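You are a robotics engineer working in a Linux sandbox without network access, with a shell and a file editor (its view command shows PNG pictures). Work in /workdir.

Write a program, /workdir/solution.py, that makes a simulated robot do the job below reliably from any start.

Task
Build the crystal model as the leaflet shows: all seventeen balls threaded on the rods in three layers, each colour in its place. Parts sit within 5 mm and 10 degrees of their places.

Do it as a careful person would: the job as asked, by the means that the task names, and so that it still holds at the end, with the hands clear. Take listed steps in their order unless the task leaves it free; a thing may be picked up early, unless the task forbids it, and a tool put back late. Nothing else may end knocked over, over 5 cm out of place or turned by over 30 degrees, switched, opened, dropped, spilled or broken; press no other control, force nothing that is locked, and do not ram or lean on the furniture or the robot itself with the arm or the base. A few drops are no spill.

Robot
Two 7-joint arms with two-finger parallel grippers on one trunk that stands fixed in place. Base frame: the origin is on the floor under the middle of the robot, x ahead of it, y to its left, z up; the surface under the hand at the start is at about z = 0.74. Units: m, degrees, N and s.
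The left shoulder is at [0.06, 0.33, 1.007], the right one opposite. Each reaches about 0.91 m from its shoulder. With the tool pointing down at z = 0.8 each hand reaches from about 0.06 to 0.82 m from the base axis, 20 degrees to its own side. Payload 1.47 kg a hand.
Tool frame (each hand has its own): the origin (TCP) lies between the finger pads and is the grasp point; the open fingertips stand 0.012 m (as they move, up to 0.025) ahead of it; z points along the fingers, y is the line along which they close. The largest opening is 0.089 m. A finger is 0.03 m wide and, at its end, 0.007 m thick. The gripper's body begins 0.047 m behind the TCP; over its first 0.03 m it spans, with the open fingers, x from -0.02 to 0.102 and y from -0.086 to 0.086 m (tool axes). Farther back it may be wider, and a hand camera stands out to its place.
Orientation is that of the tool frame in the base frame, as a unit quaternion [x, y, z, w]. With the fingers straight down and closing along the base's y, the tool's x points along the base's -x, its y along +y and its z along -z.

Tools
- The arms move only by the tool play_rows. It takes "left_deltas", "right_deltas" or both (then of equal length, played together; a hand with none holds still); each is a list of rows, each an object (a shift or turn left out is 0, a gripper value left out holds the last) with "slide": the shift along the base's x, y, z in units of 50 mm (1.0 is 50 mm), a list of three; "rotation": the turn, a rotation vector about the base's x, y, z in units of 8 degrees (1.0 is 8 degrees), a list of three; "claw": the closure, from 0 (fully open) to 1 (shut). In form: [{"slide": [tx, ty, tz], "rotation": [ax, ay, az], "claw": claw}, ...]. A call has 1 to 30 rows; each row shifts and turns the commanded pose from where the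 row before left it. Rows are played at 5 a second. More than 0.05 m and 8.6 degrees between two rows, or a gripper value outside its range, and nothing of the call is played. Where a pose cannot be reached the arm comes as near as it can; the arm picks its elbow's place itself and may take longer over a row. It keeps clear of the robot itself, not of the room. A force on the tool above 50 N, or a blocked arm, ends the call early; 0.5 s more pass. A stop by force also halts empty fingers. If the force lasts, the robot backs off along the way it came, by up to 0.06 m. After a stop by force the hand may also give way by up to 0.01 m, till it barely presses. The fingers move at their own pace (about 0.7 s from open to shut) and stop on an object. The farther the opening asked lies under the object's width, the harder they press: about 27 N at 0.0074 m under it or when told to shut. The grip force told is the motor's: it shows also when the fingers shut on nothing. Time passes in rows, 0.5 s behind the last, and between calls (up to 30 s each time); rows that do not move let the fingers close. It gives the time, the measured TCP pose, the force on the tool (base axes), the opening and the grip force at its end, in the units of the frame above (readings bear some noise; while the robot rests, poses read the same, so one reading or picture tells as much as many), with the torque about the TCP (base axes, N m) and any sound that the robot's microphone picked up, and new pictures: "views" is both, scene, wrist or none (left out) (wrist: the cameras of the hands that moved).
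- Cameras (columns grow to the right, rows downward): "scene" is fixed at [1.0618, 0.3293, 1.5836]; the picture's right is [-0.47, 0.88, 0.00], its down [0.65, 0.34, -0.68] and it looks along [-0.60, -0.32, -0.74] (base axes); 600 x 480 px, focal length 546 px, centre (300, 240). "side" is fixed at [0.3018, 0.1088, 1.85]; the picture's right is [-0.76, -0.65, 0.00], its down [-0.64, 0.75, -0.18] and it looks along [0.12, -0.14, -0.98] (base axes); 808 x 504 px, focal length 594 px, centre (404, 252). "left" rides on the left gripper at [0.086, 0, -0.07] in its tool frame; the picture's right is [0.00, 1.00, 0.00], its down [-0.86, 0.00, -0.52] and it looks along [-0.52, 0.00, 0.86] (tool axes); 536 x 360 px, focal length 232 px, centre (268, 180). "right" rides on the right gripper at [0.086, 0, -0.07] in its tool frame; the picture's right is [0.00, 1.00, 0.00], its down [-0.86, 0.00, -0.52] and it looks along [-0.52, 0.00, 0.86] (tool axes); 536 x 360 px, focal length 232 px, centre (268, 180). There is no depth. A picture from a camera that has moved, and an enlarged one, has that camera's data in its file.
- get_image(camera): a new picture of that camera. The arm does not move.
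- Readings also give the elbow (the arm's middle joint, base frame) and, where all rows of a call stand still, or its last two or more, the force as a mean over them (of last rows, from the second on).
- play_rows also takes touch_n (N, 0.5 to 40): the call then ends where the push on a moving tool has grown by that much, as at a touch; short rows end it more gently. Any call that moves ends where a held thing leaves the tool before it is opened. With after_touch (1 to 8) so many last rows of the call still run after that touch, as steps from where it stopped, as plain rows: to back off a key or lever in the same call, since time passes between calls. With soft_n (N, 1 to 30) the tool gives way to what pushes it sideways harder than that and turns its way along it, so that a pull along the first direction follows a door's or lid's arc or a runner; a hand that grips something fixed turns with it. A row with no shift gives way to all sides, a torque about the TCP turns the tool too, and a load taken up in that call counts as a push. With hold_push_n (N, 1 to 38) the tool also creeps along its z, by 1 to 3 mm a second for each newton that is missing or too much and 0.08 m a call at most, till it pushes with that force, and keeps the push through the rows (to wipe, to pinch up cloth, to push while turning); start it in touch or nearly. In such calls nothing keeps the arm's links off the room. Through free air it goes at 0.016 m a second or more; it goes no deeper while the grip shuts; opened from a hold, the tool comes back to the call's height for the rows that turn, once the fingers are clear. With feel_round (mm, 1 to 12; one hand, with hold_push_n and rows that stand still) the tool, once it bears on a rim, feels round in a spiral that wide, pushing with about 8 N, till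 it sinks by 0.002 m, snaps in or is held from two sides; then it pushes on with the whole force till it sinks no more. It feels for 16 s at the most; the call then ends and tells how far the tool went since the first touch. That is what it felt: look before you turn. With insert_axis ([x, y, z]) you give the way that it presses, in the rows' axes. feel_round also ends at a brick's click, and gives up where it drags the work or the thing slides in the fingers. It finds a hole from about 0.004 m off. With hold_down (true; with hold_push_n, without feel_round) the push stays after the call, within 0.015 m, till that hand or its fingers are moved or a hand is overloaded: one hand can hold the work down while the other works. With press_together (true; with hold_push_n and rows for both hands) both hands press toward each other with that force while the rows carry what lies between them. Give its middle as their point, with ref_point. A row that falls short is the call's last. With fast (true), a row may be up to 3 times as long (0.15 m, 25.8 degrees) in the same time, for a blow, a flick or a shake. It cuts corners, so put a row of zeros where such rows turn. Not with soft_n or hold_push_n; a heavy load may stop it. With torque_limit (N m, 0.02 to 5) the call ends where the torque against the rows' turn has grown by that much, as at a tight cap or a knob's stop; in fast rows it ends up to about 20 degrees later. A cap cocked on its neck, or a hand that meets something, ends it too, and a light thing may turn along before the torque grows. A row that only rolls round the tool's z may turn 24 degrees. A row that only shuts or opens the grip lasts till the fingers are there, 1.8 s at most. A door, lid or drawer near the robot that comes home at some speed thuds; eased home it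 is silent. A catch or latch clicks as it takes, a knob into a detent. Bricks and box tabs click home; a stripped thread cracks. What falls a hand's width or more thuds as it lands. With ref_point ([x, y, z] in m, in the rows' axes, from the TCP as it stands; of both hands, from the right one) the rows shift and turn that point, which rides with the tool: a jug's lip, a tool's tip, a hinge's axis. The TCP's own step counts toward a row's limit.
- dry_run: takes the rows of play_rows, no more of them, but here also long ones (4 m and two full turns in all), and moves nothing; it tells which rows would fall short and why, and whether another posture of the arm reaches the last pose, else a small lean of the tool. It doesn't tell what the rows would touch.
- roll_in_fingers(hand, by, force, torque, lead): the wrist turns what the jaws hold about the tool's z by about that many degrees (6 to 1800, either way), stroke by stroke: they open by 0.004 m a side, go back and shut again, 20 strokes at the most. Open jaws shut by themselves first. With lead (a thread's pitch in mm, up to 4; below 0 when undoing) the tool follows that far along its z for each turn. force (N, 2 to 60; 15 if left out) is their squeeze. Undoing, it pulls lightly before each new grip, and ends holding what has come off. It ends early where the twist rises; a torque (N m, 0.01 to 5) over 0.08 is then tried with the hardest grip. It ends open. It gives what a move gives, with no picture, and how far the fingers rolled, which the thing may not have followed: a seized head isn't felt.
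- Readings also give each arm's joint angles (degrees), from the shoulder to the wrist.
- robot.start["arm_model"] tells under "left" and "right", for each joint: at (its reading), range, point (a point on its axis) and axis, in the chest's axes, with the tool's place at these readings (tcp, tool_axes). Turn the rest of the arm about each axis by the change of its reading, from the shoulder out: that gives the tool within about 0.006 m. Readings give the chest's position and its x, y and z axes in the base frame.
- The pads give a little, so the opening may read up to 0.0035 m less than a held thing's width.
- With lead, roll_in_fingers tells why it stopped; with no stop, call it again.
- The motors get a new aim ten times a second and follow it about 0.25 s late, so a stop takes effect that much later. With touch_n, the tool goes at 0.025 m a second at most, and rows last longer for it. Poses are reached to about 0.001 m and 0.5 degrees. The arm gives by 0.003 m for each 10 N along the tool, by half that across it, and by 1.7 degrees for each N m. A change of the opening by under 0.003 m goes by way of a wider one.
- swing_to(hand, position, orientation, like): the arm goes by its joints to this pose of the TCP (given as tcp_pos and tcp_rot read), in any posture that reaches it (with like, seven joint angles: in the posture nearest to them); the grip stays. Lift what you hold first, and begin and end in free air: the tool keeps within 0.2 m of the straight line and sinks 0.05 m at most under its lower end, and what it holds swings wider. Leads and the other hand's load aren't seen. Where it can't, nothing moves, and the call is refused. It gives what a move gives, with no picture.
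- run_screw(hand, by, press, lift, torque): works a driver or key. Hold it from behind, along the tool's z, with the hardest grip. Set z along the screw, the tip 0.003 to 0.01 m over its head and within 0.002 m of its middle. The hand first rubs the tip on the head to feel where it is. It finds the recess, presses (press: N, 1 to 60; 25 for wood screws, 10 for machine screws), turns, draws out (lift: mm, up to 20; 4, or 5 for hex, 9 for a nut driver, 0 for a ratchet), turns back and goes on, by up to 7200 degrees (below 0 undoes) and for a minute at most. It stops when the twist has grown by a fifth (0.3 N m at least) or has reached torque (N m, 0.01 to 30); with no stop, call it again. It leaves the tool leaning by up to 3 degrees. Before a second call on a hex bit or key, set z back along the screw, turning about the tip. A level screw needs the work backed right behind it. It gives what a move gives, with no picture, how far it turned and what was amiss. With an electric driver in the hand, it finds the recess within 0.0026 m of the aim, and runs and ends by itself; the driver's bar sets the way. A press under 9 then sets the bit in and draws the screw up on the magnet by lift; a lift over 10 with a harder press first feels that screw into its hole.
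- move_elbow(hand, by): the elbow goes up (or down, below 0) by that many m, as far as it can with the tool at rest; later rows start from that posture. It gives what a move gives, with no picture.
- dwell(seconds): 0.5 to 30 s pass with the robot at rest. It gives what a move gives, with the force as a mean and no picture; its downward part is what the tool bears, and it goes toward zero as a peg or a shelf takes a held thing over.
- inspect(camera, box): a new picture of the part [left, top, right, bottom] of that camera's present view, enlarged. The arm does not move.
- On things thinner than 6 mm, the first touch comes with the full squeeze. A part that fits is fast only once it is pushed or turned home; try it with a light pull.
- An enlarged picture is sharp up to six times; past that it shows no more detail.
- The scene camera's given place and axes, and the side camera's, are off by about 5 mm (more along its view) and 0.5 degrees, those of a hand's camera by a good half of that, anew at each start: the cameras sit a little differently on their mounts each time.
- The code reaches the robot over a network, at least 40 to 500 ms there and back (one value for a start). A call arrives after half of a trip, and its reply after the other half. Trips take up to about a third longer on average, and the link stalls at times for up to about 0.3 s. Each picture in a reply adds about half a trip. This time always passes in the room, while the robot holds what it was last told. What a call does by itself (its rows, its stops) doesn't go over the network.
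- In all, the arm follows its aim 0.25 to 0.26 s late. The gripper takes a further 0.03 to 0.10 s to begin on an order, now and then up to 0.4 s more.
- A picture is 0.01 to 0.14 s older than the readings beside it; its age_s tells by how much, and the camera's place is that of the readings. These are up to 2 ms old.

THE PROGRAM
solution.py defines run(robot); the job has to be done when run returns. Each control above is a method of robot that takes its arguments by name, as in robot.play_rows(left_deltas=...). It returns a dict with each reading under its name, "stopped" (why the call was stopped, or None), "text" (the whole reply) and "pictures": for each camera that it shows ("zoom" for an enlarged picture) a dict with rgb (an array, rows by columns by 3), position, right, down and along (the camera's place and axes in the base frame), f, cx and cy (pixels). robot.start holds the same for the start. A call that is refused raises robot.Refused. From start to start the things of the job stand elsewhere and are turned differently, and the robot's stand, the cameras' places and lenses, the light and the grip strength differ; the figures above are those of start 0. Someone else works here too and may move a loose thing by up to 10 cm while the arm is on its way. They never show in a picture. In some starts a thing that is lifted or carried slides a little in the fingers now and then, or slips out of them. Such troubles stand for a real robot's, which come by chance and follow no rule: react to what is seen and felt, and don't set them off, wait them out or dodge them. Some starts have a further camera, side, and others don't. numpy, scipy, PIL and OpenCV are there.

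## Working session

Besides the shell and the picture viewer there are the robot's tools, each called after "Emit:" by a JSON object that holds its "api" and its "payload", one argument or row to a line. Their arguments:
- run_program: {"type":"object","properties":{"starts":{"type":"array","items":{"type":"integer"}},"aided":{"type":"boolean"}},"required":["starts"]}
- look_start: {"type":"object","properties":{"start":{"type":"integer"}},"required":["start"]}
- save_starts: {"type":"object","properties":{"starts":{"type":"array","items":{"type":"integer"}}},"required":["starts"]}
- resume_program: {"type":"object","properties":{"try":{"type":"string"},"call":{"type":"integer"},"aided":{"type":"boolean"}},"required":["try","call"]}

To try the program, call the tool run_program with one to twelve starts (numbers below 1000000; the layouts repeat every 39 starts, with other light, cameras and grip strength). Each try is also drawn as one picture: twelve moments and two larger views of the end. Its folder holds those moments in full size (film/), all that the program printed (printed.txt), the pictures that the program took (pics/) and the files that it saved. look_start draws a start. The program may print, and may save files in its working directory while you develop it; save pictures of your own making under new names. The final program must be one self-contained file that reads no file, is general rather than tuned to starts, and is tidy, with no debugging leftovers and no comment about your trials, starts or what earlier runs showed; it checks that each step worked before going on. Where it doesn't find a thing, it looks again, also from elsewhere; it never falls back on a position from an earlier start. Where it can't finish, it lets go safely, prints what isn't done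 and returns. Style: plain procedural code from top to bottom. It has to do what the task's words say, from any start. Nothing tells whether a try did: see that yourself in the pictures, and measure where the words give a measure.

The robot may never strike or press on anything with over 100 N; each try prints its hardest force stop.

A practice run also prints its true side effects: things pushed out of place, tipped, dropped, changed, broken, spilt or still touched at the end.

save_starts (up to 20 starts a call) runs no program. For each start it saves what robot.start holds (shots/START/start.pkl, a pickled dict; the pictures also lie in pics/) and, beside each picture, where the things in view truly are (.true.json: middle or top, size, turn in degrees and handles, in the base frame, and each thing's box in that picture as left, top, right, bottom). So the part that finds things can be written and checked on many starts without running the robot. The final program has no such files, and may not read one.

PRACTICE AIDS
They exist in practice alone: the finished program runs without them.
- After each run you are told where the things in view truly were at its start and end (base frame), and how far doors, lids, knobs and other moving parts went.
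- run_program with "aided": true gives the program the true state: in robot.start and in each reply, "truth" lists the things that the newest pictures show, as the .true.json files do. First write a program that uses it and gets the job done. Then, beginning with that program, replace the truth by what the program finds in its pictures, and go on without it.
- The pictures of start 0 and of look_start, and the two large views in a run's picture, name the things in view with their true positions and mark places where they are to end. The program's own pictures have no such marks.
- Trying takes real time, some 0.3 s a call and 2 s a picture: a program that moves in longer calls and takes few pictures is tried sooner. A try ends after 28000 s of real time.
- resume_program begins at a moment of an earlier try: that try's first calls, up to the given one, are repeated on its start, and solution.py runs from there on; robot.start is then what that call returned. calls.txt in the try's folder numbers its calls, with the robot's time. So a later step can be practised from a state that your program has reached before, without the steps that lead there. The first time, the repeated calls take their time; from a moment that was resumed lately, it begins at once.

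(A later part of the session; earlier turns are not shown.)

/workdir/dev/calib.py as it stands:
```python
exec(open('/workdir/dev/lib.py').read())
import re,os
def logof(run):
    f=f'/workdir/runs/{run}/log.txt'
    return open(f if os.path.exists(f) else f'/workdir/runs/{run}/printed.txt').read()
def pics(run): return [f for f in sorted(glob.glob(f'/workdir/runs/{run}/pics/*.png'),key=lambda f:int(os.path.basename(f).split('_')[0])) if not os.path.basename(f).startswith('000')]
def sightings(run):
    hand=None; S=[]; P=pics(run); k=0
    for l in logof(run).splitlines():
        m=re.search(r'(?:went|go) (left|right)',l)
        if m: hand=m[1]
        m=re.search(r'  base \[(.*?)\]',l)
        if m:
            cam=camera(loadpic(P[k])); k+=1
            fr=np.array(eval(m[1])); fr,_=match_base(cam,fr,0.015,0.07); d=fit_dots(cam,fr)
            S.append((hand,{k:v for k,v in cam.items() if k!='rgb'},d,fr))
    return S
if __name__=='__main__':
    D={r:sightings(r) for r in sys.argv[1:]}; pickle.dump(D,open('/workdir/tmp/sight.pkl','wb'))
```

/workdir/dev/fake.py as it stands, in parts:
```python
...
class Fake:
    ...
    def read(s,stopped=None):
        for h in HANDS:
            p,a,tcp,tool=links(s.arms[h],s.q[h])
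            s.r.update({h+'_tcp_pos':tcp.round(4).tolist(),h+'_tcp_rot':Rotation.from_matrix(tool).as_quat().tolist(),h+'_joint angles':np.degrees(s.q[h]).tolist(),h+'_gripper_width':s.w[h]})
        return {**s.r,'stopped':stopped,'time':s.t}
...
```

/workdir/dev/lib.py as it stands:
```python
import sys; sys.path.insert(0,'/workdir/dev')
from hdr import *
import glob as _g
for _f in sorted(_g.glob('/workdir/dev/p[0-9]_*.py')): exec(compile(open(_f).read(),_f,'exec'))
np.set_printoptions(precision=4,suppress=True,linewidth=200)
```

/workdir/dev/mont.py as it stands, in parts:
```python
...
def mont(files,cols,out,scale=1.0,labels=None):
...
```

Emit:
{"api": "run_program", "payload": {
  "starts": [224468,381405,412507,265882,700829,877949,811351,273421,243849,894279,263303,501458]
}}

```text
start 224468: the program ran to its end; ended at 646 s after 358 calls; force stops 0; side effects: none; picture: runs/022_start224468/film.png
truly, at the start (base frame, m): blue ball middle [0.744, -0.058, 0.76], turned 112.0 degrees; blue ball middle [0.425, 0.033, 0.759], turned 44.0 degrees; blue ball middle [0.583, -0.428, 0.759], turned -130.0 degrees; blue ball middle [0.334, 0.105, 0.759], turned 115.0 degrees; blue ball middle [0.747, 0.01, 0.759], turned 93.0 degrees; blue ball middle [0.515, -0.385, 0.759], turned -88.0 degrees; blue ball middle [0.696, -0.134, 0.767], turned -85.0 degrees; orange ball middle [0.538, -0.272, 0.767], turned -118.0 degrees; orange ball middle [0.734, 0.408, 0.76], turned 138.0 degrees; orange ball middle [0.693, 0.18, 0.767], turned 28.0 degrees; blue ball middle [0.406, -0.324, 0.759], turned 178.0 degrees; blue ball middle [0.417, -0.036, 0.759], turned 9.0 degrees; blue ball middle [0.65, -0.263, 0.767], turned 35.0 degrees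; blue ball middle [0.588, 0.2, 0.767], turned 133.0 degrees; blue ball middle [0.4, -0.188, 0.759], turned 117.0 degrees; blue ball middle [0.389, 0.23, 0.759], turned 75.0 degrees
truly, at the end (base frame, m): blue ball middle [0.58, 0.011, 0.783], turned 55.0 degrees; blue ball middle [0.58, -0.071, 0.783], turned 124.0 degrees; blue ball middle [0.58, 0.011, 0.846], turned -53.0 degrees; blue ball middle [0.616, -0.009, 0.846], turned 124.0 degrees; blue ball middle [0.544, -0.009, 0.846], turned 77.0 degrees; blue ball middle [0.58, -0.071, 0.846], turned -99.0 degrees; blue ball middle [0.58, -0.03, 0.783], turned -76.0 degrees; orange ball middle [0.592, -0.009, 0.815], turned -121.0 degrees; orange ball middle [0.556, -0.03, 0.815], turned 99.0 degrees; orange ball middle [0.592, -0.05, 0.815], turned 56.0 degrees; blue ball middle [0.544, -0.05, 0.783], turned 172.0 degrees; blue ball middle [0.615, -0.009, 0.783], turned -4.0 degrees; blue ball middle [0.545, -0.009, 0.783], turned 99.0 degrees; blue ball middle [0.58, -0.03, 0.846], turned 69.0 degrees; blue ball middle [0.616, -0.051, 0.783], turned 122.0 degrees; blue ball middle [0.616, -0.05, 0.846], turned 73.0 degrees
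All 17 balls were seen in their places.

start 381405: the program ran to its end; ended at 493 s after 337 calls; force stops 0; side effects: none; picture: runs/022_start381405/film.png
truly, at the start (base frame, m): blue ball middle [0.689, -0.117, 0.767], turned 97.0 degrees; blue ball middle [0.485, 0.237, 0.759], turned 49.0 degrees; blue ball middle [0.467, 0.02, 0.759], turned 134.0 degrees; blue ball middle [0.581, 0.344, 0.767], turned -152.0 degrees; blue ball middle [0.818, 0.405, 0.759], turned 28.0 degrees; blue ball middle [0.746, -0.055, 0.767], turned -74.0 degrees; blue ball middle [0.728, 0.271, 0.767], turned 5.0 degrees; orange ball middle [0.427, 0.156, 0.759], turned -113.0 degrees; orange ball middle [0.793, 0.141, 0.759], turned -68.0 degrees; orange ball middle [0.661, 0.454, 0.759], turned -164.0 degrees; blue ball middle [0.518, -0.21, 0.767], turned -114.0 degrees; blue ball middle [0.56, -0.106, 0.767], turned 95.0 degrees; blue ball middle [0.435, -0.161, 0.759], turned 88.0 degrees; blue ball middle [0.704, 0.366, 0.768], turned 9.0 degrees; blue ball middle [0.661, 0.29, 0.767], turned 43.0 degrees; blue ball middle [0.414, 0.37, 0.759], turned -115.0 degrees
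truly, at the end (base frame, m): blue ball middle [0.63, 0.111, 0.783], turned 95.0 degrees; blue ball middle [0.63, 0.029, 0.783], turned 86.0 degrees; blue ball middle [0.594, 0.049, 0.783], turned 76.0 degrees; blue ball middle [0.63, 0.07, 0.846], turned -148.0 degrees; blue ball middle [0.666, 0.05, 0.846], turned 33.0 degrees; blue ball middle [0.666, 0.09, 0.783], turned -40.0 degrees; blue ball middle [0.63, 0.07, 0.783], turned 17.0 degrees; orange ball middle [0.642, 0.09, 0.815], turned -120.0 degrees; orange ball middle [0.606, 0.07, 0.815], turned 178.0 degrees; orange ball middle [0.642, 0.049, 0.815], turned -162.0 degrees; blue ball middle [0.594, 0.091, 0.846], turned -70.0 degrees; blue ball middle [0.594, 0.09, 0.783], turned -15.0 degrees; blue ball middle [0.63, 0.029, 0.846], turned -172.0 degrees; blue ball middle [0.666, 0.09, 0.846], turned 59.0 degrees; blue ball middle [0.666, 0.049, 0.783], turned 39.0 degrees; blue ball middle [0.63, 0.111, 0.846], turned -166.0 degrees
All 17 balls were seen in their places.

start 412507: the program ran to its end; ended at 537 s after 349 calls; force stops 0; side effects: none; picture: runs/022_start412507/film.png
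truly, at the start (base frame, m): blue ball middle [0.792, -0.004, 0.76], turned 104.0 degrees; blue ball middle [0.81, 0.219, 0.76], turned -150.0 degrees; blue ball middle [0.467, -0.013, 0.759], turned -55.0 degrees; blue ball middle [0.422, 0.181, 0.759], turned -79.0 degrees; blue ball middle [0.541, 0.129, 0.767], turned -165.0 degrees; blue ball middle [0.584, -0.245, 0.767], turned 113.0 degrees; blue ball middle [0.703, 0.341, 0.759], turned -33.0 degrees; orange ball middle [0.386, -0.292, 0.759], turned 47.0 degrees; orange ball middle [0.683, 0.187, 0.767], turned 88.0 degrees; orange ball middle [0.444, 0.249, 0.759], turned -83.0 degrees; blue ball middle [0.68, -0.17, 0.767], turned 77.0 degrees; blue ball middle [0.468, -0.11, 0.759], turned 160.0 degrees; blue ball middle [0.721, -0.334, 0.767], turned -61.0 degrees; blue ball middle [0.579, 0.261, 0.767], turned -51.0 degrees; blue ball middle [0.469, 0.076, 0.759], turned 22.0 degrees; blue ball middle [0.63, 0.105, 0.767], turned -90.0 degrees
truly, at the end (base frame, m): blue ball middle [0.594, -0.009, 0.846], turned -77.0 degrees; blue ball middle [0.666, -0.05, 0.846], turned -127.0 degrees; blue ball middle [0.63, 0.011, 0.783], turned -100.0 degrees; blue ball middle [0.63, 0.011, 0.846], turned -139.0 degrees; blue ball middle [0.666, -0.009, 0.846], turned -165.0 degrees; blue ball middle [0.665, -0.05, 0.783], turned 120.0 degrees; blue ball middle [0.63, -0.071, 0.847], turned 25.0 degrees; orange ball middle [0.606, -0.03, 0.815], turned 35.0 degrees; orange ball middle [0.642, -0.009, 0.815], turned 117.0 degrees; orange ball middle [0.642, -0.051, 0.815], turned -172.0 degrees; blue ball middle [0.665, -0.009, 0.783], turned 77.0 degrees; blue ball middle [0.595, -0.009, 0.783],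 turned -147.0 degrees; blue ball middle [0.63, -0.03, 0.846], turned -79.0 degrees; blue ball middle [0.63, -0.071, 0.783], turned 115.0 degrees; blue ball middle [0.63, -0.03, 0.783], turned -101.0 degrees; white ball middle [0.594, -0.051, 0.846], turned -110.0 degrees
All 17 balls were seen in their places.

start 265882: the program ran to its end; ended at 613 s after 404 calls; force stops 0; side effects: none; picture: runs/022_start265882/film.png
truly, at the start (base frame, m): blue ball middle [0.522, -0.235, 0.767], turned 77.0 degrees; blue ball middle [0.572, 0.444, 0.759], turned -8.0 degrees; blue ball middle [0.728, -0.111, 0.767], turned 119.0 degrees; blue ball middle [0.631, 0.312, 0.767], turned -126.0 degrees; blue ball middle [0.467, 0.437, 0.759], turned 63.0 degrees; blue ball middle [0.788, -0.041, 0.76], turned -57.0 degrees; blue ball middle [0.536, 0.327, 0.767], turned -137.0 degrees; orange ball middle [0.749, 0.122, 0.767], turned 18.0 degrees; orange ball middle [0.727, 0.303, 0.767], turned 121.0 degrees; orange ball middle [0.777, 0.384, 0.759], turned -33.0 degrees; blue ball middle [0.445, -0.114, 0.759], turned 50.0 degrees; blue ball middle [0.662, -0.134, 0.767], turned 162.0 degrees; blue ball middle [0.744, 0.031, 0.767], turned 7.0 degrees; blue ball middle [0.425, 0.241, 0.759], turned -112.0 degrees; blue ball middle [0.568, 0.224, 0.767], turned 92.0 degrees; blue ball middle [0.662, 0.457, 0.759], turned -152.0 degrees
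truly, at the end (base frame, m): blue ball middle [0.594, 0.091, 0.846], turned 93.0 degrees; blue ball middle [0.63, 0.07, 0.846], turned 11.0 degrees; blue ball middle [0.629, 0.111, 0.783], turned 55.0 degrees; blue ball middle [0.63, 0.029, 0.783], turned -171.0 degrees; blue ball middle [0.666, 0.05, 0.846], turned 122.0 degrees; blue ball middle [0.63, 0.111, 0.846], turned 70.0 degrees; blue ball middle [0.594, 0.05, 0.783], turned -97.0 degrees; orange ball middle [0.642, 0.091, 0.815], turned -44.0 degrees; orange ball middle [0.642, 0.05, 0.815], turned 124.0 degrees; orange ball middle [0.606, 0.07, 0.815], turned -67.0 degrees; blue ball middle [0.63, 0.029, 0.846], turned 165.0 degrees; blue ball middle [0.63, 0.071, 0.783], turned 167.0 degrees; blue ball middle [0.666, 0.091, 0.783], turned 31.0 degrees; blue ball middle [0.594, 0.091, 0.783], turned -75.0 degrees; blue ball middle [0.666, 0.05, 0.783], turned -167.0 degrees; blue ball middle [0.666, 0.091, 0.846], turned 122.0 degrees
All 17 balls were seen in their places.

start 700829: the program ran to its end; ended at 602 s after 389 calls; force stops 0; side effects: none; picture: runs/022_start700829/film.png
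truly, at the start (base frame, m): blue ball middle [0.732, -0.141, 0.767], turned 105.0 degrees; blue ball middle [0.484, 0.199, 0.759], turned -116.0 degrees; blue ball middle [0.654, -0.211, 0.767], turned 137.0 degrees; blue ball middle [0.481, 0.395, 0.759], turned -51.0 degrees; blue ball middle [0.418, 0.286, 0.759], turned -9.0 degrees; blue ball middle [0.461, -0.099, 0.759], turned -174.0 degrees; blue ball middle [0.651, 0.318, 0.767], turned 52.0 degrees; orange ball middle [0.515, -0.339, 0.759], turned 164.0 degrees; orange ball middle [0.71, 0.473, 0.759], turned 14.0 degrees; orange ball middle [0.634, 0.456, 0.759], turned 67.0 degrees; blue ball middle [0.464, -0.026, 0.759], turned 85.0 degrees; blue ball middle [0.577, -0.093, 0.767], turned -31.0 degrees; blue ball middle [0.771, -0.237, 0.759], turned 113.0 degrees; blue ball middle [0.565, 0.365, 0.767], turned -84.0 degrees; blue ball middle [0.747, 0.15, 0.767], turned -29.0 degrees; blue ball middle [0.735, 0.333, 0.767], turned 4.0 degrees
truly, at the end (base frame, m): blue ball middle [0.63, 0.07, 0.846], turned 104.0 degrees; blue ball middle [0.666, 0.05, 0.783], turned -136.0 degrees; blue ball middle [0.666, 0.05, 0.846], turned -176.0 degrees; blue ball middle [0.594, 0.091, 0.846], turned -97.0 degrees; blue ball middle [0.63, 0.029, 0.846], turned -11.0 degrees; blue ball middle [0.666, 0.091, 0.846], turned -122.0 degrees; blue ball middle [0.63, 0.029, 0.783], turned -9.0 degrees; orange ball middle [0.606, 0.07, 0.815], turned -169.0 degrees; orange ball middle [0.642, 0.05, 0.815], turned 26.0 degrees; orange ball middle [0.642, 0.091, 0.815], turned 67.0 degrees; blue ball middle [0.63, 0.112, 0.783], turned 13.0 degrees; blue ball middle [0.666, 0.091, 0.783], turned -36.0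 degrees; blue ball middle [0.63, 0.112, 0.846], turned 111.0 degrees; blue ball middle [0.595, 0.05, 0.783], turned -61.0 degrees; blue ball middle [0.63, 0.07, 0.783], turned -58.0 degrees; blue ball middle [0.595, 0.091, 0.783], turned -10.0 degrees
All 17 balls were seen in their places.

start 877949: the program ran to its end; ended at 668 s after 385 calls; force stops 0; side effects: none; picture: runs/022_start877949/film.png
truly, at the start (base frame, m): blue ball middle [0.383, 0.052, 0.759], turned -101.0 degrees; blue ball middle [0.559, 0.264, 0.767], turned 56.0 degrees; blue ball middle [0.788, -0.036, 0.76], turned -163.0 degrees; blue ball middle [0.902, 0.261, 0.759], turned -177.0 degrees; blue ball middle [0.374, 0.348, 0.759], turned 84.0 degrees; blue ball middle [0.444, -0.34, 0.759], turned -58.0 degrees; blue ball middle [0.642, -0.164, 0.767], turned -98.0 degrees; orange ball middle [0.636, -0.338, 0.759], turned 53.0 degrees; orange ball middle [0.656, 0.311, 0.767], turned -30.0 degrees; orange ball middle [0.705, 0.225, 0.767], turned -90.0 degrees; blue ball middle [0.441, -0.139, 0.759], turned 65.0 degrees; blue ball middle [0.374, 0.169, 0.759], turned -38.0 degrees; blue ball middle [0.728, -0.203, 0.767], turned 104.0 degrees; blue ball middle [0.449, 0.289, 0.759], turned -148.0 degrees; blue ball middle [0.518, 0.151, 0.767], turned -67.0 degrees; blue ball middle [0.769, 0.273, 0.759], turned -90.0 degrees
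truly, at the end (base frame, m): blue ball middle [0.63, 0.061, 0.783], turned -167.0 degrees; blue ball middle [0.665, 0.0, 0.783], turned -15.0 degrees; blue ball middle [0.63, -0.021, 0.846], turned 116.0 degrees; blue ball middle [0.595, 0.041, 0.846], turned 152.0 degrees; blue ball middle [0.666, 0.0, 0.846], turned 100.0 degrees; blue ball middle [0.63, 0.062, 0.846], turned -27.0 degrees; blue ball middle [0.666, 0.041, 0.783], turned -82.0 degrees; orange ball middle [0.642, 0.041, 0.815], turned 35.0 degrees; orange ball middle [0.606, 0.02, 0.815], turned 9.0 degrees; orange ball middle [0.642, 0.0, 0.815], turned 168.0 degrees; blue ball middle [0.594, 0.041, 0.783], turned 67.0 degrees; blue ball middle [0.63, 0.02, 0.846], turned -42.0 degrees; blue ball middle [0.595, 0.0, 0.783], turned 173.0 degrees; blue ball middle [0.666, 0.041, 0.846], turned -107.0 degrees; blue ball middle [0.63, 0.02, 0.783], turned -79.0 degrees; blue ball middle [0.63, -0.021, 0.783], turned -77.0 degrees
All 17 balls were seen in their places.

start 811351: the program ran to its end; ended at 440 s after 339 calls; force stops 0; side effects: none; picture: runs/022_start811351/film.png
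truly, at the start (base frame, m): blue ball middle [0.372, -0.07, 0.759], turned 157.0 degrees; blue ball middle [0.417, 0.194, 0.759], turned -1.0 degrees; blue ball middle [0.664, -0.116, 0.768], turned 126.0 degrees; blue ball middle [0.54, 0.363, 0.767], turned 75.0 degrees; blue ball middle [0.726, 0.389, 0.759], turned 46.0 degrees; blue ball middle [0.383, -0.254, 0.759], turned -114.0 degrees; blue ball middle [0.379, 0.333, 0.759], turned 40.0 degrees; orange ball middle [0.392, 0.0, 0.759], turned 66.0 degrees; orange ball middle [0.599, 0.458, 0.759], turned 167.0 degrees; orange ball middle [0.74, 0.269, 0.76], turned 90.0 degrees; blue ball middle [0.492, -0.086, 0.767], turned 143.0 degrees; blue ball middle [0.75, 0.11, 0.76], turned 143.0 degrees; blue ball middle [0.75, 0.039, 0.76], turned 120.0 degrees; blue ball middle [0.47, 0.444, 0.759], turned -51.0 degrees; blue ball middle [0.415, 0.097, 0.759], turned -175.0 degrees; blue ball middle [0.535, 0.22, 0.767], turned 108.0 degrees
truly, at the end (base frame, m): blue ball middle [0.544, 0.091, 0.846], turned -136.0 degrees; blue ball middle [0.545, 0.091, 0.783], turned 37.0 degrees; blue ball middle [0.58, 0.111, 0.783], turned 32.0 degrees; blue ball middle [0.544, 0.049, 0.783], turned 82.0 degrees; blue ball middle [0.616, 0.09, 0.846], turned 56.0 degrees; blue ball middle [0.58, 0.111, 0.846], turned -72.0 degrees; blue ball middle [0.58, 0.07, 0.846], turned 55.0 degrees; orange ball middle [0.592, 0.09, 0.815], turned 75.0 degrees; orange ball middle [0.592, 0.049, 0.815], turned 167.0 degrees; orange ball middle [0.556, 0.07, 0.815], turned 121.0 degrees; blue ball middle [0.58, 0.029, 0.847], turned 180.0 degrees; blue ball middle [0.58, 0.07, 0.783], turned 121.0 degrees; blue ball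 middle [0.616, 0.05, 0.783], turned 173.0 degrees; blue ball middle [0.616, 0.05, 0.846], turned -57.0 degrees; blue ball middle [0.58, 0.029, 0.783], turned 143.0 degrees; blue ball middle [0.616, 0.09, 0.783], turned 119.0 degrees
All 17 balls were seen in their places.

start 273421: the program ran to its end; ended at 594 s after 438 calls; force stops 0; side effects: none; picture: runs/022_start273421/film.png
truly, at the start (base frame, m): blue ball middle [0.427, -0.238, 0.759], turned -11.0 degrees; blue ball middle [0.438, 0.169, 0.759], turned -137.0 degrees; blue ball middle [0.693, -0.176, 0.767], turned 19.0 degrees; blue ball middle [0.352, 0.412, 0.76], turned 39.0 degrees; blue ball middle [0.384, 0.25, 0.759], turned -114.0 degrees; blue ball middle [0.743, 0.089, 0.759], turned 58.0 degrees; blue ball middle [0.69, 0.009, 0.767], turned -171.0 degrees; orange ball middle [0.472, -0.162, 0.767], turned -139.0 degrees; orange ball middle [0.591, 0.538, 0.759], turned -108.0 degrees; orange ball middle [0.784, 0.45, 0.759], turned -147.0 degrees; blue ball middle [0.372, 0.076, 0.759], turned -73.0 degrees; blue ball middle [0.507, 0.302, 0.767], turned 75.0 degrees; blue ball middle [0.358, -0.031, 0.759], turned 107.0 degrees; blue ball middle [0.437, 0.319, 0.759], turned -18.0 degrees; blue ball middle [0.451, 0.499, 0.759], turned 11.0 degrees; blue ball middle [0.487, 0.236, 0.767], turned 5.0 degrees
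truly, at the end (base frame, m): blue ball middle [0.58, 0.079, 0.846], turned 50.0 degrees; blue ball middle [0.58, 0.079, 0.783], turned -146.0 degrees; blue ball middle [0.616, 0.14, 0.846], turned 31.0 degrees; blue ball middle [0.616, 0.099, 0.846], turned 76.0 degrees; blue ball middle [0.544, 0.099, 0.783], turned -175.0 degrees; blue ball middle [0.545, 0.141, 0.846], turned -49.0 degrees; blue ball middle [0.58, 0.161, 0.783], turned 179.0 degrees; orange ball middle [0.556, 0.12, 0.815], turned -152.0 degrees; orange ball middle [0.592, 0.099, 0.815], turned -122.0 degrees; orange ball middle [0.592, 0.14, 0.815], turned -150.0 degrees; blue ball middle [0.545, 0.141, 0.783], turned -152.0 degrees; blue ball middle [0.58, 0.12, 0.846], turned 25.0 degrees; blue ball middle [0.615, 0.099, 0.783], turned -5.0 degrees; blue ball middle [0.58, 0.161, 0.846], turned -60.0 degrees; blue ball middle [0.616, 0.14, 0.783], turned 95.0 degrees; white ball middle [0.545, 0.099, 0.846], turned 126.0 degrees
All 17 balls were seen in their places.

start 243849: the program ran to its end; ended at 729 s after 465 calls; force stops 0; side effects: none; picture: runs/022_start243849/film.png
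truly, at the start (base frame, m): blue ball middle [0.376, -0.307, 0.759], turned 164.0 degrees; blue ball middle [0.698, 0.102, 0.767], turned -149.0 degrees; blue ball middle [0.73, -0.032, 0.76], turned -92.0 degrees; blue ball middle [0.331, 0.246, 0.759], turned 149.0 degrees; blue ball middle [0.728, 0.289, 0.759], turned -137.0 degrees; blue ball middle [0.558, -0.223, 0.767], turned 88.0 degrees; blue ball middle [0.428, 0.137, 0.759], turned 38.0 degrees; orange ball middle [0.534, -0.43, 0.759], turned -36.0 degrees; orange ball middle [0.672, 0.359, 0.759], turned 103.0 degrees; orange ball middle [0.438, 0.241, 0.759], turned 170.0 degrees; blue ball middle [0.375, -0.091, 0.759], turned -110.0 degrees; blue ball middle [0.479, -0.268, 0.767], turned 130.0 degrees; blue ball middle [0.735, -0.227, 0.76], turned -48.0 degrees; blue ball middle [0.533, 0.241, 0.767], turned 119.0 degrees; blue ball middle [0.628, 0.209, 0.767], turned 33.0 degrees; blue ball middle [0.413, -0.186, 0.759], turned 6.0 degrees
truly, at the end (base frame, m): blue ball middle [0.58, -0.071, 0.783], turned -79.0 degrees; blue ball middle [0.616, -0.05, 0.783], turned -135.0 degrees; blue ball middle [0.545, -0.009, 0.846], turned 35.0 degrees; blue ball middle [0.545, -0.051, 0.783], turned 136.0 degrees; blue ball middle [0.58, 0.011, 0.846], turned 163.0 degrees; blue ball middle [0.616, -0.009, 0.783], turned 61.0 degrees; blue ball middle [0.58, -0.03, 0.846], turned 52.0 degrees; orange ball middle [0.556, -0.03, 0.815], turned 56.0 degrees; orange ball middle [0.592, -0.05, 0.815], turned 104.0 degrees; orange ball middle [0.592, -0.009, 0.815], turned 177.0 degrees; blue ball middle [0.58, -0.03, 0.783], turned -110.0 degrees; blue ball middle [0.545, -0.009, 0.783], turned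 165.0 degrees; blue ball middle [0.58, -0.071, 0.846], turned -64.0 degrees; blue ball middle [0.616, -0.009, 0.846], turned 119.0 degrees; blue ball middle [0.616, -0.05, 0.846], turned 34.0 degrees; blue ball middle [0.58, 0.011, 0.783], turned -67.0 degrees
All 17 balls were seen in their places.

start 894279: the program ran to its end; ended at 581 s after 361 calls; force stops 0; side effects: none; picture: runs/022_start894279/film.png
truly, at the start (base frame, m): blue ball middle [0.447, -0.328, 0.759], turned -70.0 degrees; blue ball middle [0.812, 0.196, 0.76], turned -127.0 degrees; blue ball middle [0.708, -0.205, 0.767], turned -124.0 degrees; blue ball middle [0.393, 0.233, 0.759], turned 35.0 degrees; blue ball middle [0.742, 0.335, 0.759], turned 120.0 degrees; blue ball middle [0.47, -0.06, 0.759], turned -140.0 degrees; blue ball middle [0.613, 0.267, 0.767], turned -90.0 degrees; orange ball middle [0.391, -0.241, 0.759], turned -123.0 degrees; orange ball middle [0.595, 0.106, 0.767], turned -102.0 degrees; orange ball middle [0.674, 0.171, 0.767], turned 57.0 degrees; blue ball middle [0.73, -0.3, 0.767], turned -70.0 degrees; blue ball middle [0.436, -0.139, 0.759], turned -111.0 degrees; blue ball middle [0.792, -0.027, 0.759], turned -84.0 degrees; blue ball middle [0.775, 0.24, 0.759], turned -174.0 degrees; blue ball middle [0.437, 0.065, 0.759], turned 87.0 degrees; blue ball middle [0.459, 0.276, 0.759], turned -96.0 degrees
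truly, at the end (base frame, m): blue ball middle [0.595, -0.009, 0.783], turned -119.0 degrees; blue ball middle [0.666, -0.009, 0.846], turned 99.0 degrees; blue ball middle [0.63, -0.03, 0.783], turned -123.0 degrees; blue ball middle [0.594, -0.05, 0.783], turned 57.0 degrees; blue ball middle [0.63, -0.071, 0.846], turned 115.0 degrees; blue ball middle [0.666, -0.009, 0.783], turned -146.0 degrees; blue ball middle [0.666, -0.05, 0.846], turned -30.0 degrees; orange ball middle [0.606, -0.03, 0.815], turned -123.0 degrees; orange ball middle [0.642, -0.009, 0.815], turned -103.0 degrees; orange ball middle [0.642, -0.05, 0.815], turned -24.0 degrees; blue ball middle [0.63, -0.071, 0.783], turned -12.0 degrees; blue ball middle [0.63, 0.011, 0.783], turned 173.0 degrees; blue ball middle [0.594, -0.009, 0.846], turned -147.0 degrees; blue ball middle [0.63, 0.011, 0.846], turned -178.0 degrees; blue ball middle [0.666, -0.05, 0.783], turned 60.0 degrees; blue ball middle [0.63, -0.03, 0.846], turned -57.0 degrees
All 17 balls were seen in their places.

start 263303: the program ran to its end; ended at 524 s after 378 calls; force stops 0; side effects: none; picture: runs/022_start263303/film.png
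truly, at the start (base frame, m): blue ball middle [0.432, -0.103, 0.759], turned -71.0 degrees; blue ball middle [0.495, 0.376, 0.767], turned -54.0 degrees; blue ball middle [0.651, -0.234, 0.767], turned 41.0 degrees; blue ball middle [0.727, 0.357, 0.759], turned 105.0 degrees; blue ball middle [0.505, 0.275, 0.767], turned -90.0 degrees; blue ball middle [0.497, -0.295, 0.76], turned 174.0 degrees; blue ball middle [0.628, 0.339, 0.767], turned -108.0 degrees; orange ball middle [0.737, 0.005, 0.76], turned 82.0 degrees; orange ball middle [0.74, 0.182, 0.759], turned 93.0 degrees; orange ball middle [0.592, 0.458, 0.759], turned -143.0 degrees; blue ball middle [0.428, 0.101, 0.759], turned -155.0 degrees; blue ball middle [0.313, -0.136, 0.759], turned 40.0 degrees; blue ball middle [0.598, -0.051, 0.767], turned 136.0 degrees; blue ball middle [0.58, 0.228, 0.767], turned -123.0 degrees; blue ball middle [0.43, 0.22, 0.759], turned 136.0 degrees; blue ball middle [0.371, 0.338, 0.759], turned -22.0 degrees
truly, at the end (base frame, m): blue ball middle [0.545, 0.091, 0.846], turned -63.0 degrees; blue ball middle [0.544, 0.049, 0.783], turned -78.0 degrees; blue ball middle [0.58, 0.111, 0.846], turned 74.0 degrees; blue ball middle [0.616, 0.09, 0.846], turned 92.0 degrees; blue ball middle [0.58, 0.111, 0.783], turned -167.0 degrees; blue ball middle [0.616, 0.049, 0.846], turned -120.0 degrees; blue ball middle [0.544, 0.09, 0.783], turned 163.0 degrees; orange ball middle [0.592, 0.09, 0.815], turned -162.0 degrees; orange ball middle [0.556, 0.07, 0.815], turned 115.0 degrees; orange ball middle [0.592, 0.049, 0.815], turned -145.0 degrees; blue ball middle [0.616, 0.049, 0.783], turned -148.0 degrees; blue ball middle [0.58, 0.029, 0.846], turned 8.0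 degrees; blue ball middle [0.58, 0.07, 0.783], turned 98.0 degrees; blue ball middle [0.616, 0.09, 0.783], turned 171.0 degrees; blue ball middle [0.58, 0.029, 0.783], turned -169.0 degrees; blue ball middle [0.58, 0.07, 0.846], turned -17.0 degrees
All 17 balls were seen in their places.

start 501458: the program ran to its end; ended at 508 s after 332 calls; force stops 0; side effects: none; picture: runs/022_start501458/film.png
truly, at the start (base frame, m): blue ball middle [0.72, -0.317, 0.759], turned -108.0 degrees; blue ball middle [0.422, 0.061, 0.759], turned 11.0 degrees; blue ball middle [0.364, -0.091, 0.759], turned 141.0 degrees; blue ball middle [0.425, 0.24, 0.759], turned -31.0 degrees; blue ball middle [0.472, 0.327, 0.759], turned -112.0 degrees; blue ball middle [0.417, -0.283, 0.759], turned -24.0 degrees; blue ball middle [0.658, 0.303, 0.759], turned 132.0 degrees; orange ball middle [0.359, -0.169, 0.759], turned 123.0 degrees; orange ball middle [0.689, 0.147, 0.767], turned -138.0 degrees; orange ball middle [0.575, 0.147, 0.767], turned 100.0 degrees; blue ball middle [0.321, -0.312, 0.759], turned 79.0 degrees; blue ball middle [0.624, -0.365, 0.767], turned 115.0 degrees; blue ball middle [0.537, -0.372, 0.767], turned 128.0 degrees; blue ball middle [0.402, 0.168, 0.759], turned 99.0 degrees; blue ball middle [0.623, -0.216, 0.767], turned 89.0 degrees; blue ball middle [0.742, 0.259, 0.759], turned -38.0 degrees
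truly, at the end (base frame, m): blue ball middle [0.615, -0.1, 0.783], turned -102.0 degrees; blue ball middle [0.58, -0.08, 0.846], turned 13.0 degrees; blue ball middle [0.616, -0.059, 0.783], turned 143.0 degrees; blue ball middle [0.58, -0.039, 0.846], turned -67.0 degrees; blue ball middle [0.544, -0.059, 0.846], turned -95.0 degrees; blue ball middle [0.58, -0.121, 0.783], turned -51.0 degrees; blue ball middle [0.58, -0.121, 0.847], turned 106.0 degrees; orange ball middle [0.592, -0.059, 0.815], turned 118.0 degrees; orange ball middle [0.592, -0.1, 0.815], turned -138.0 degrees; orange ball middle [0.556, -0.08, 0.815], turned 47.0 degrees; blue ball middle [0.545, -0.101, 0.783], turned 71.0 degrees; blue ball middle [0.58, -0.039, 0.783], turned 162.0 degrees; blue ball middle [0.545, -0.059, 0.783], turned 129.0 degrees; blue ball middle [0.616, -0.06, 0.846], turned 77.0 degrees; blue ball middle [0.58, -0.08, 0.783], turned 74.0 degrees; blue ball middle [0.616, -0.1, 0.846], turned -54.0 degrees
All 17 balls were seen in their places.
```

```bash
cd /workdir; ls runs/022_start224468 runs/022_start224468/film; python3 - <<'E'
exec(open('/workdir/dev/calib.py').read().split("if __name__")[0])
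R=[os.path.basename(d) for d in sorted(glob.glob('/workdir/runs/022_*'))]
mont([pics(r)[-1] for r in R],4,'/workdir/tmp/last.png',0.7,[r[9:] for r in R])
for r in R:
    c=open(f'/workdir/runs/{r}/calls.txt').read()
    print(r,'dwell',c.count('dwell'),'left the tool',c.count('left the tool'))
E
grep -n -B3 dwell runs/022_*/calls.txt | cut -c1-200 | head -50
```

```text
runs/022_start224468:
calls.txt
film
film.png
pics
printed.txt
solution.py

runs/022_start224468/film:
00_0s.png
01_30s.png
02_69s.png
03_91s.png
04_117s.png
05_155s.png
06_206s.png
07_259s.png
08_324s.png
09_406s.png
10_535s.png
11_646s.png
022_start224468 dwell 0 left the tool 0
022_start243849 dwell 2 left the tool 0
022_start263303 dwell 0 left the tool 0
022_start265882 dwell 1 left the tool 0
022_start273421 dwell 0 left the tool 0
022_start381405 dwell 0 left the tool 0
022_start412507 dwell 0 left the tool 0
022_start501458 dwell 0 left the tool 0
022_start700829 dwell 0 left the tool 0
022_start811351 dwell 0 left the tool 0
022_start877949 dwell 0 left the tool 0
022_start894279 dwell 0 left the tool 0
runs/022_start243849/calls.txt-46-46 83.6 s play_rows
runs/022_start243849/calls.txt-47-47 86.5 s play_rows
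runs/022_start243849/calls.txt-48-48 87.9 s play_rows
runs/022_start243849/calls.txt:49:49 93.7 s dwell
--
runs/022_start243849/calls.txt-267-267 414.4 s inspect
runs/022_start243849/calls.txt-268-268 419.2 s play_rows
runs/022_start243849/calls.txt-269-269 420.6 s play_rows
runs/022_start243849/calls.txt:270:270 426.4 s dwell
--
runs/022_start265882/calls.txt-247-247 369.5 s inspect
runs/022_start265882/calls.txt-248-248 372.6 s play_rows
runs/022_start265882/calls.txt-249-249 374.0 s play_rows
runs/022_start265882/calls.txt:250:250 379.8 s dwell
```

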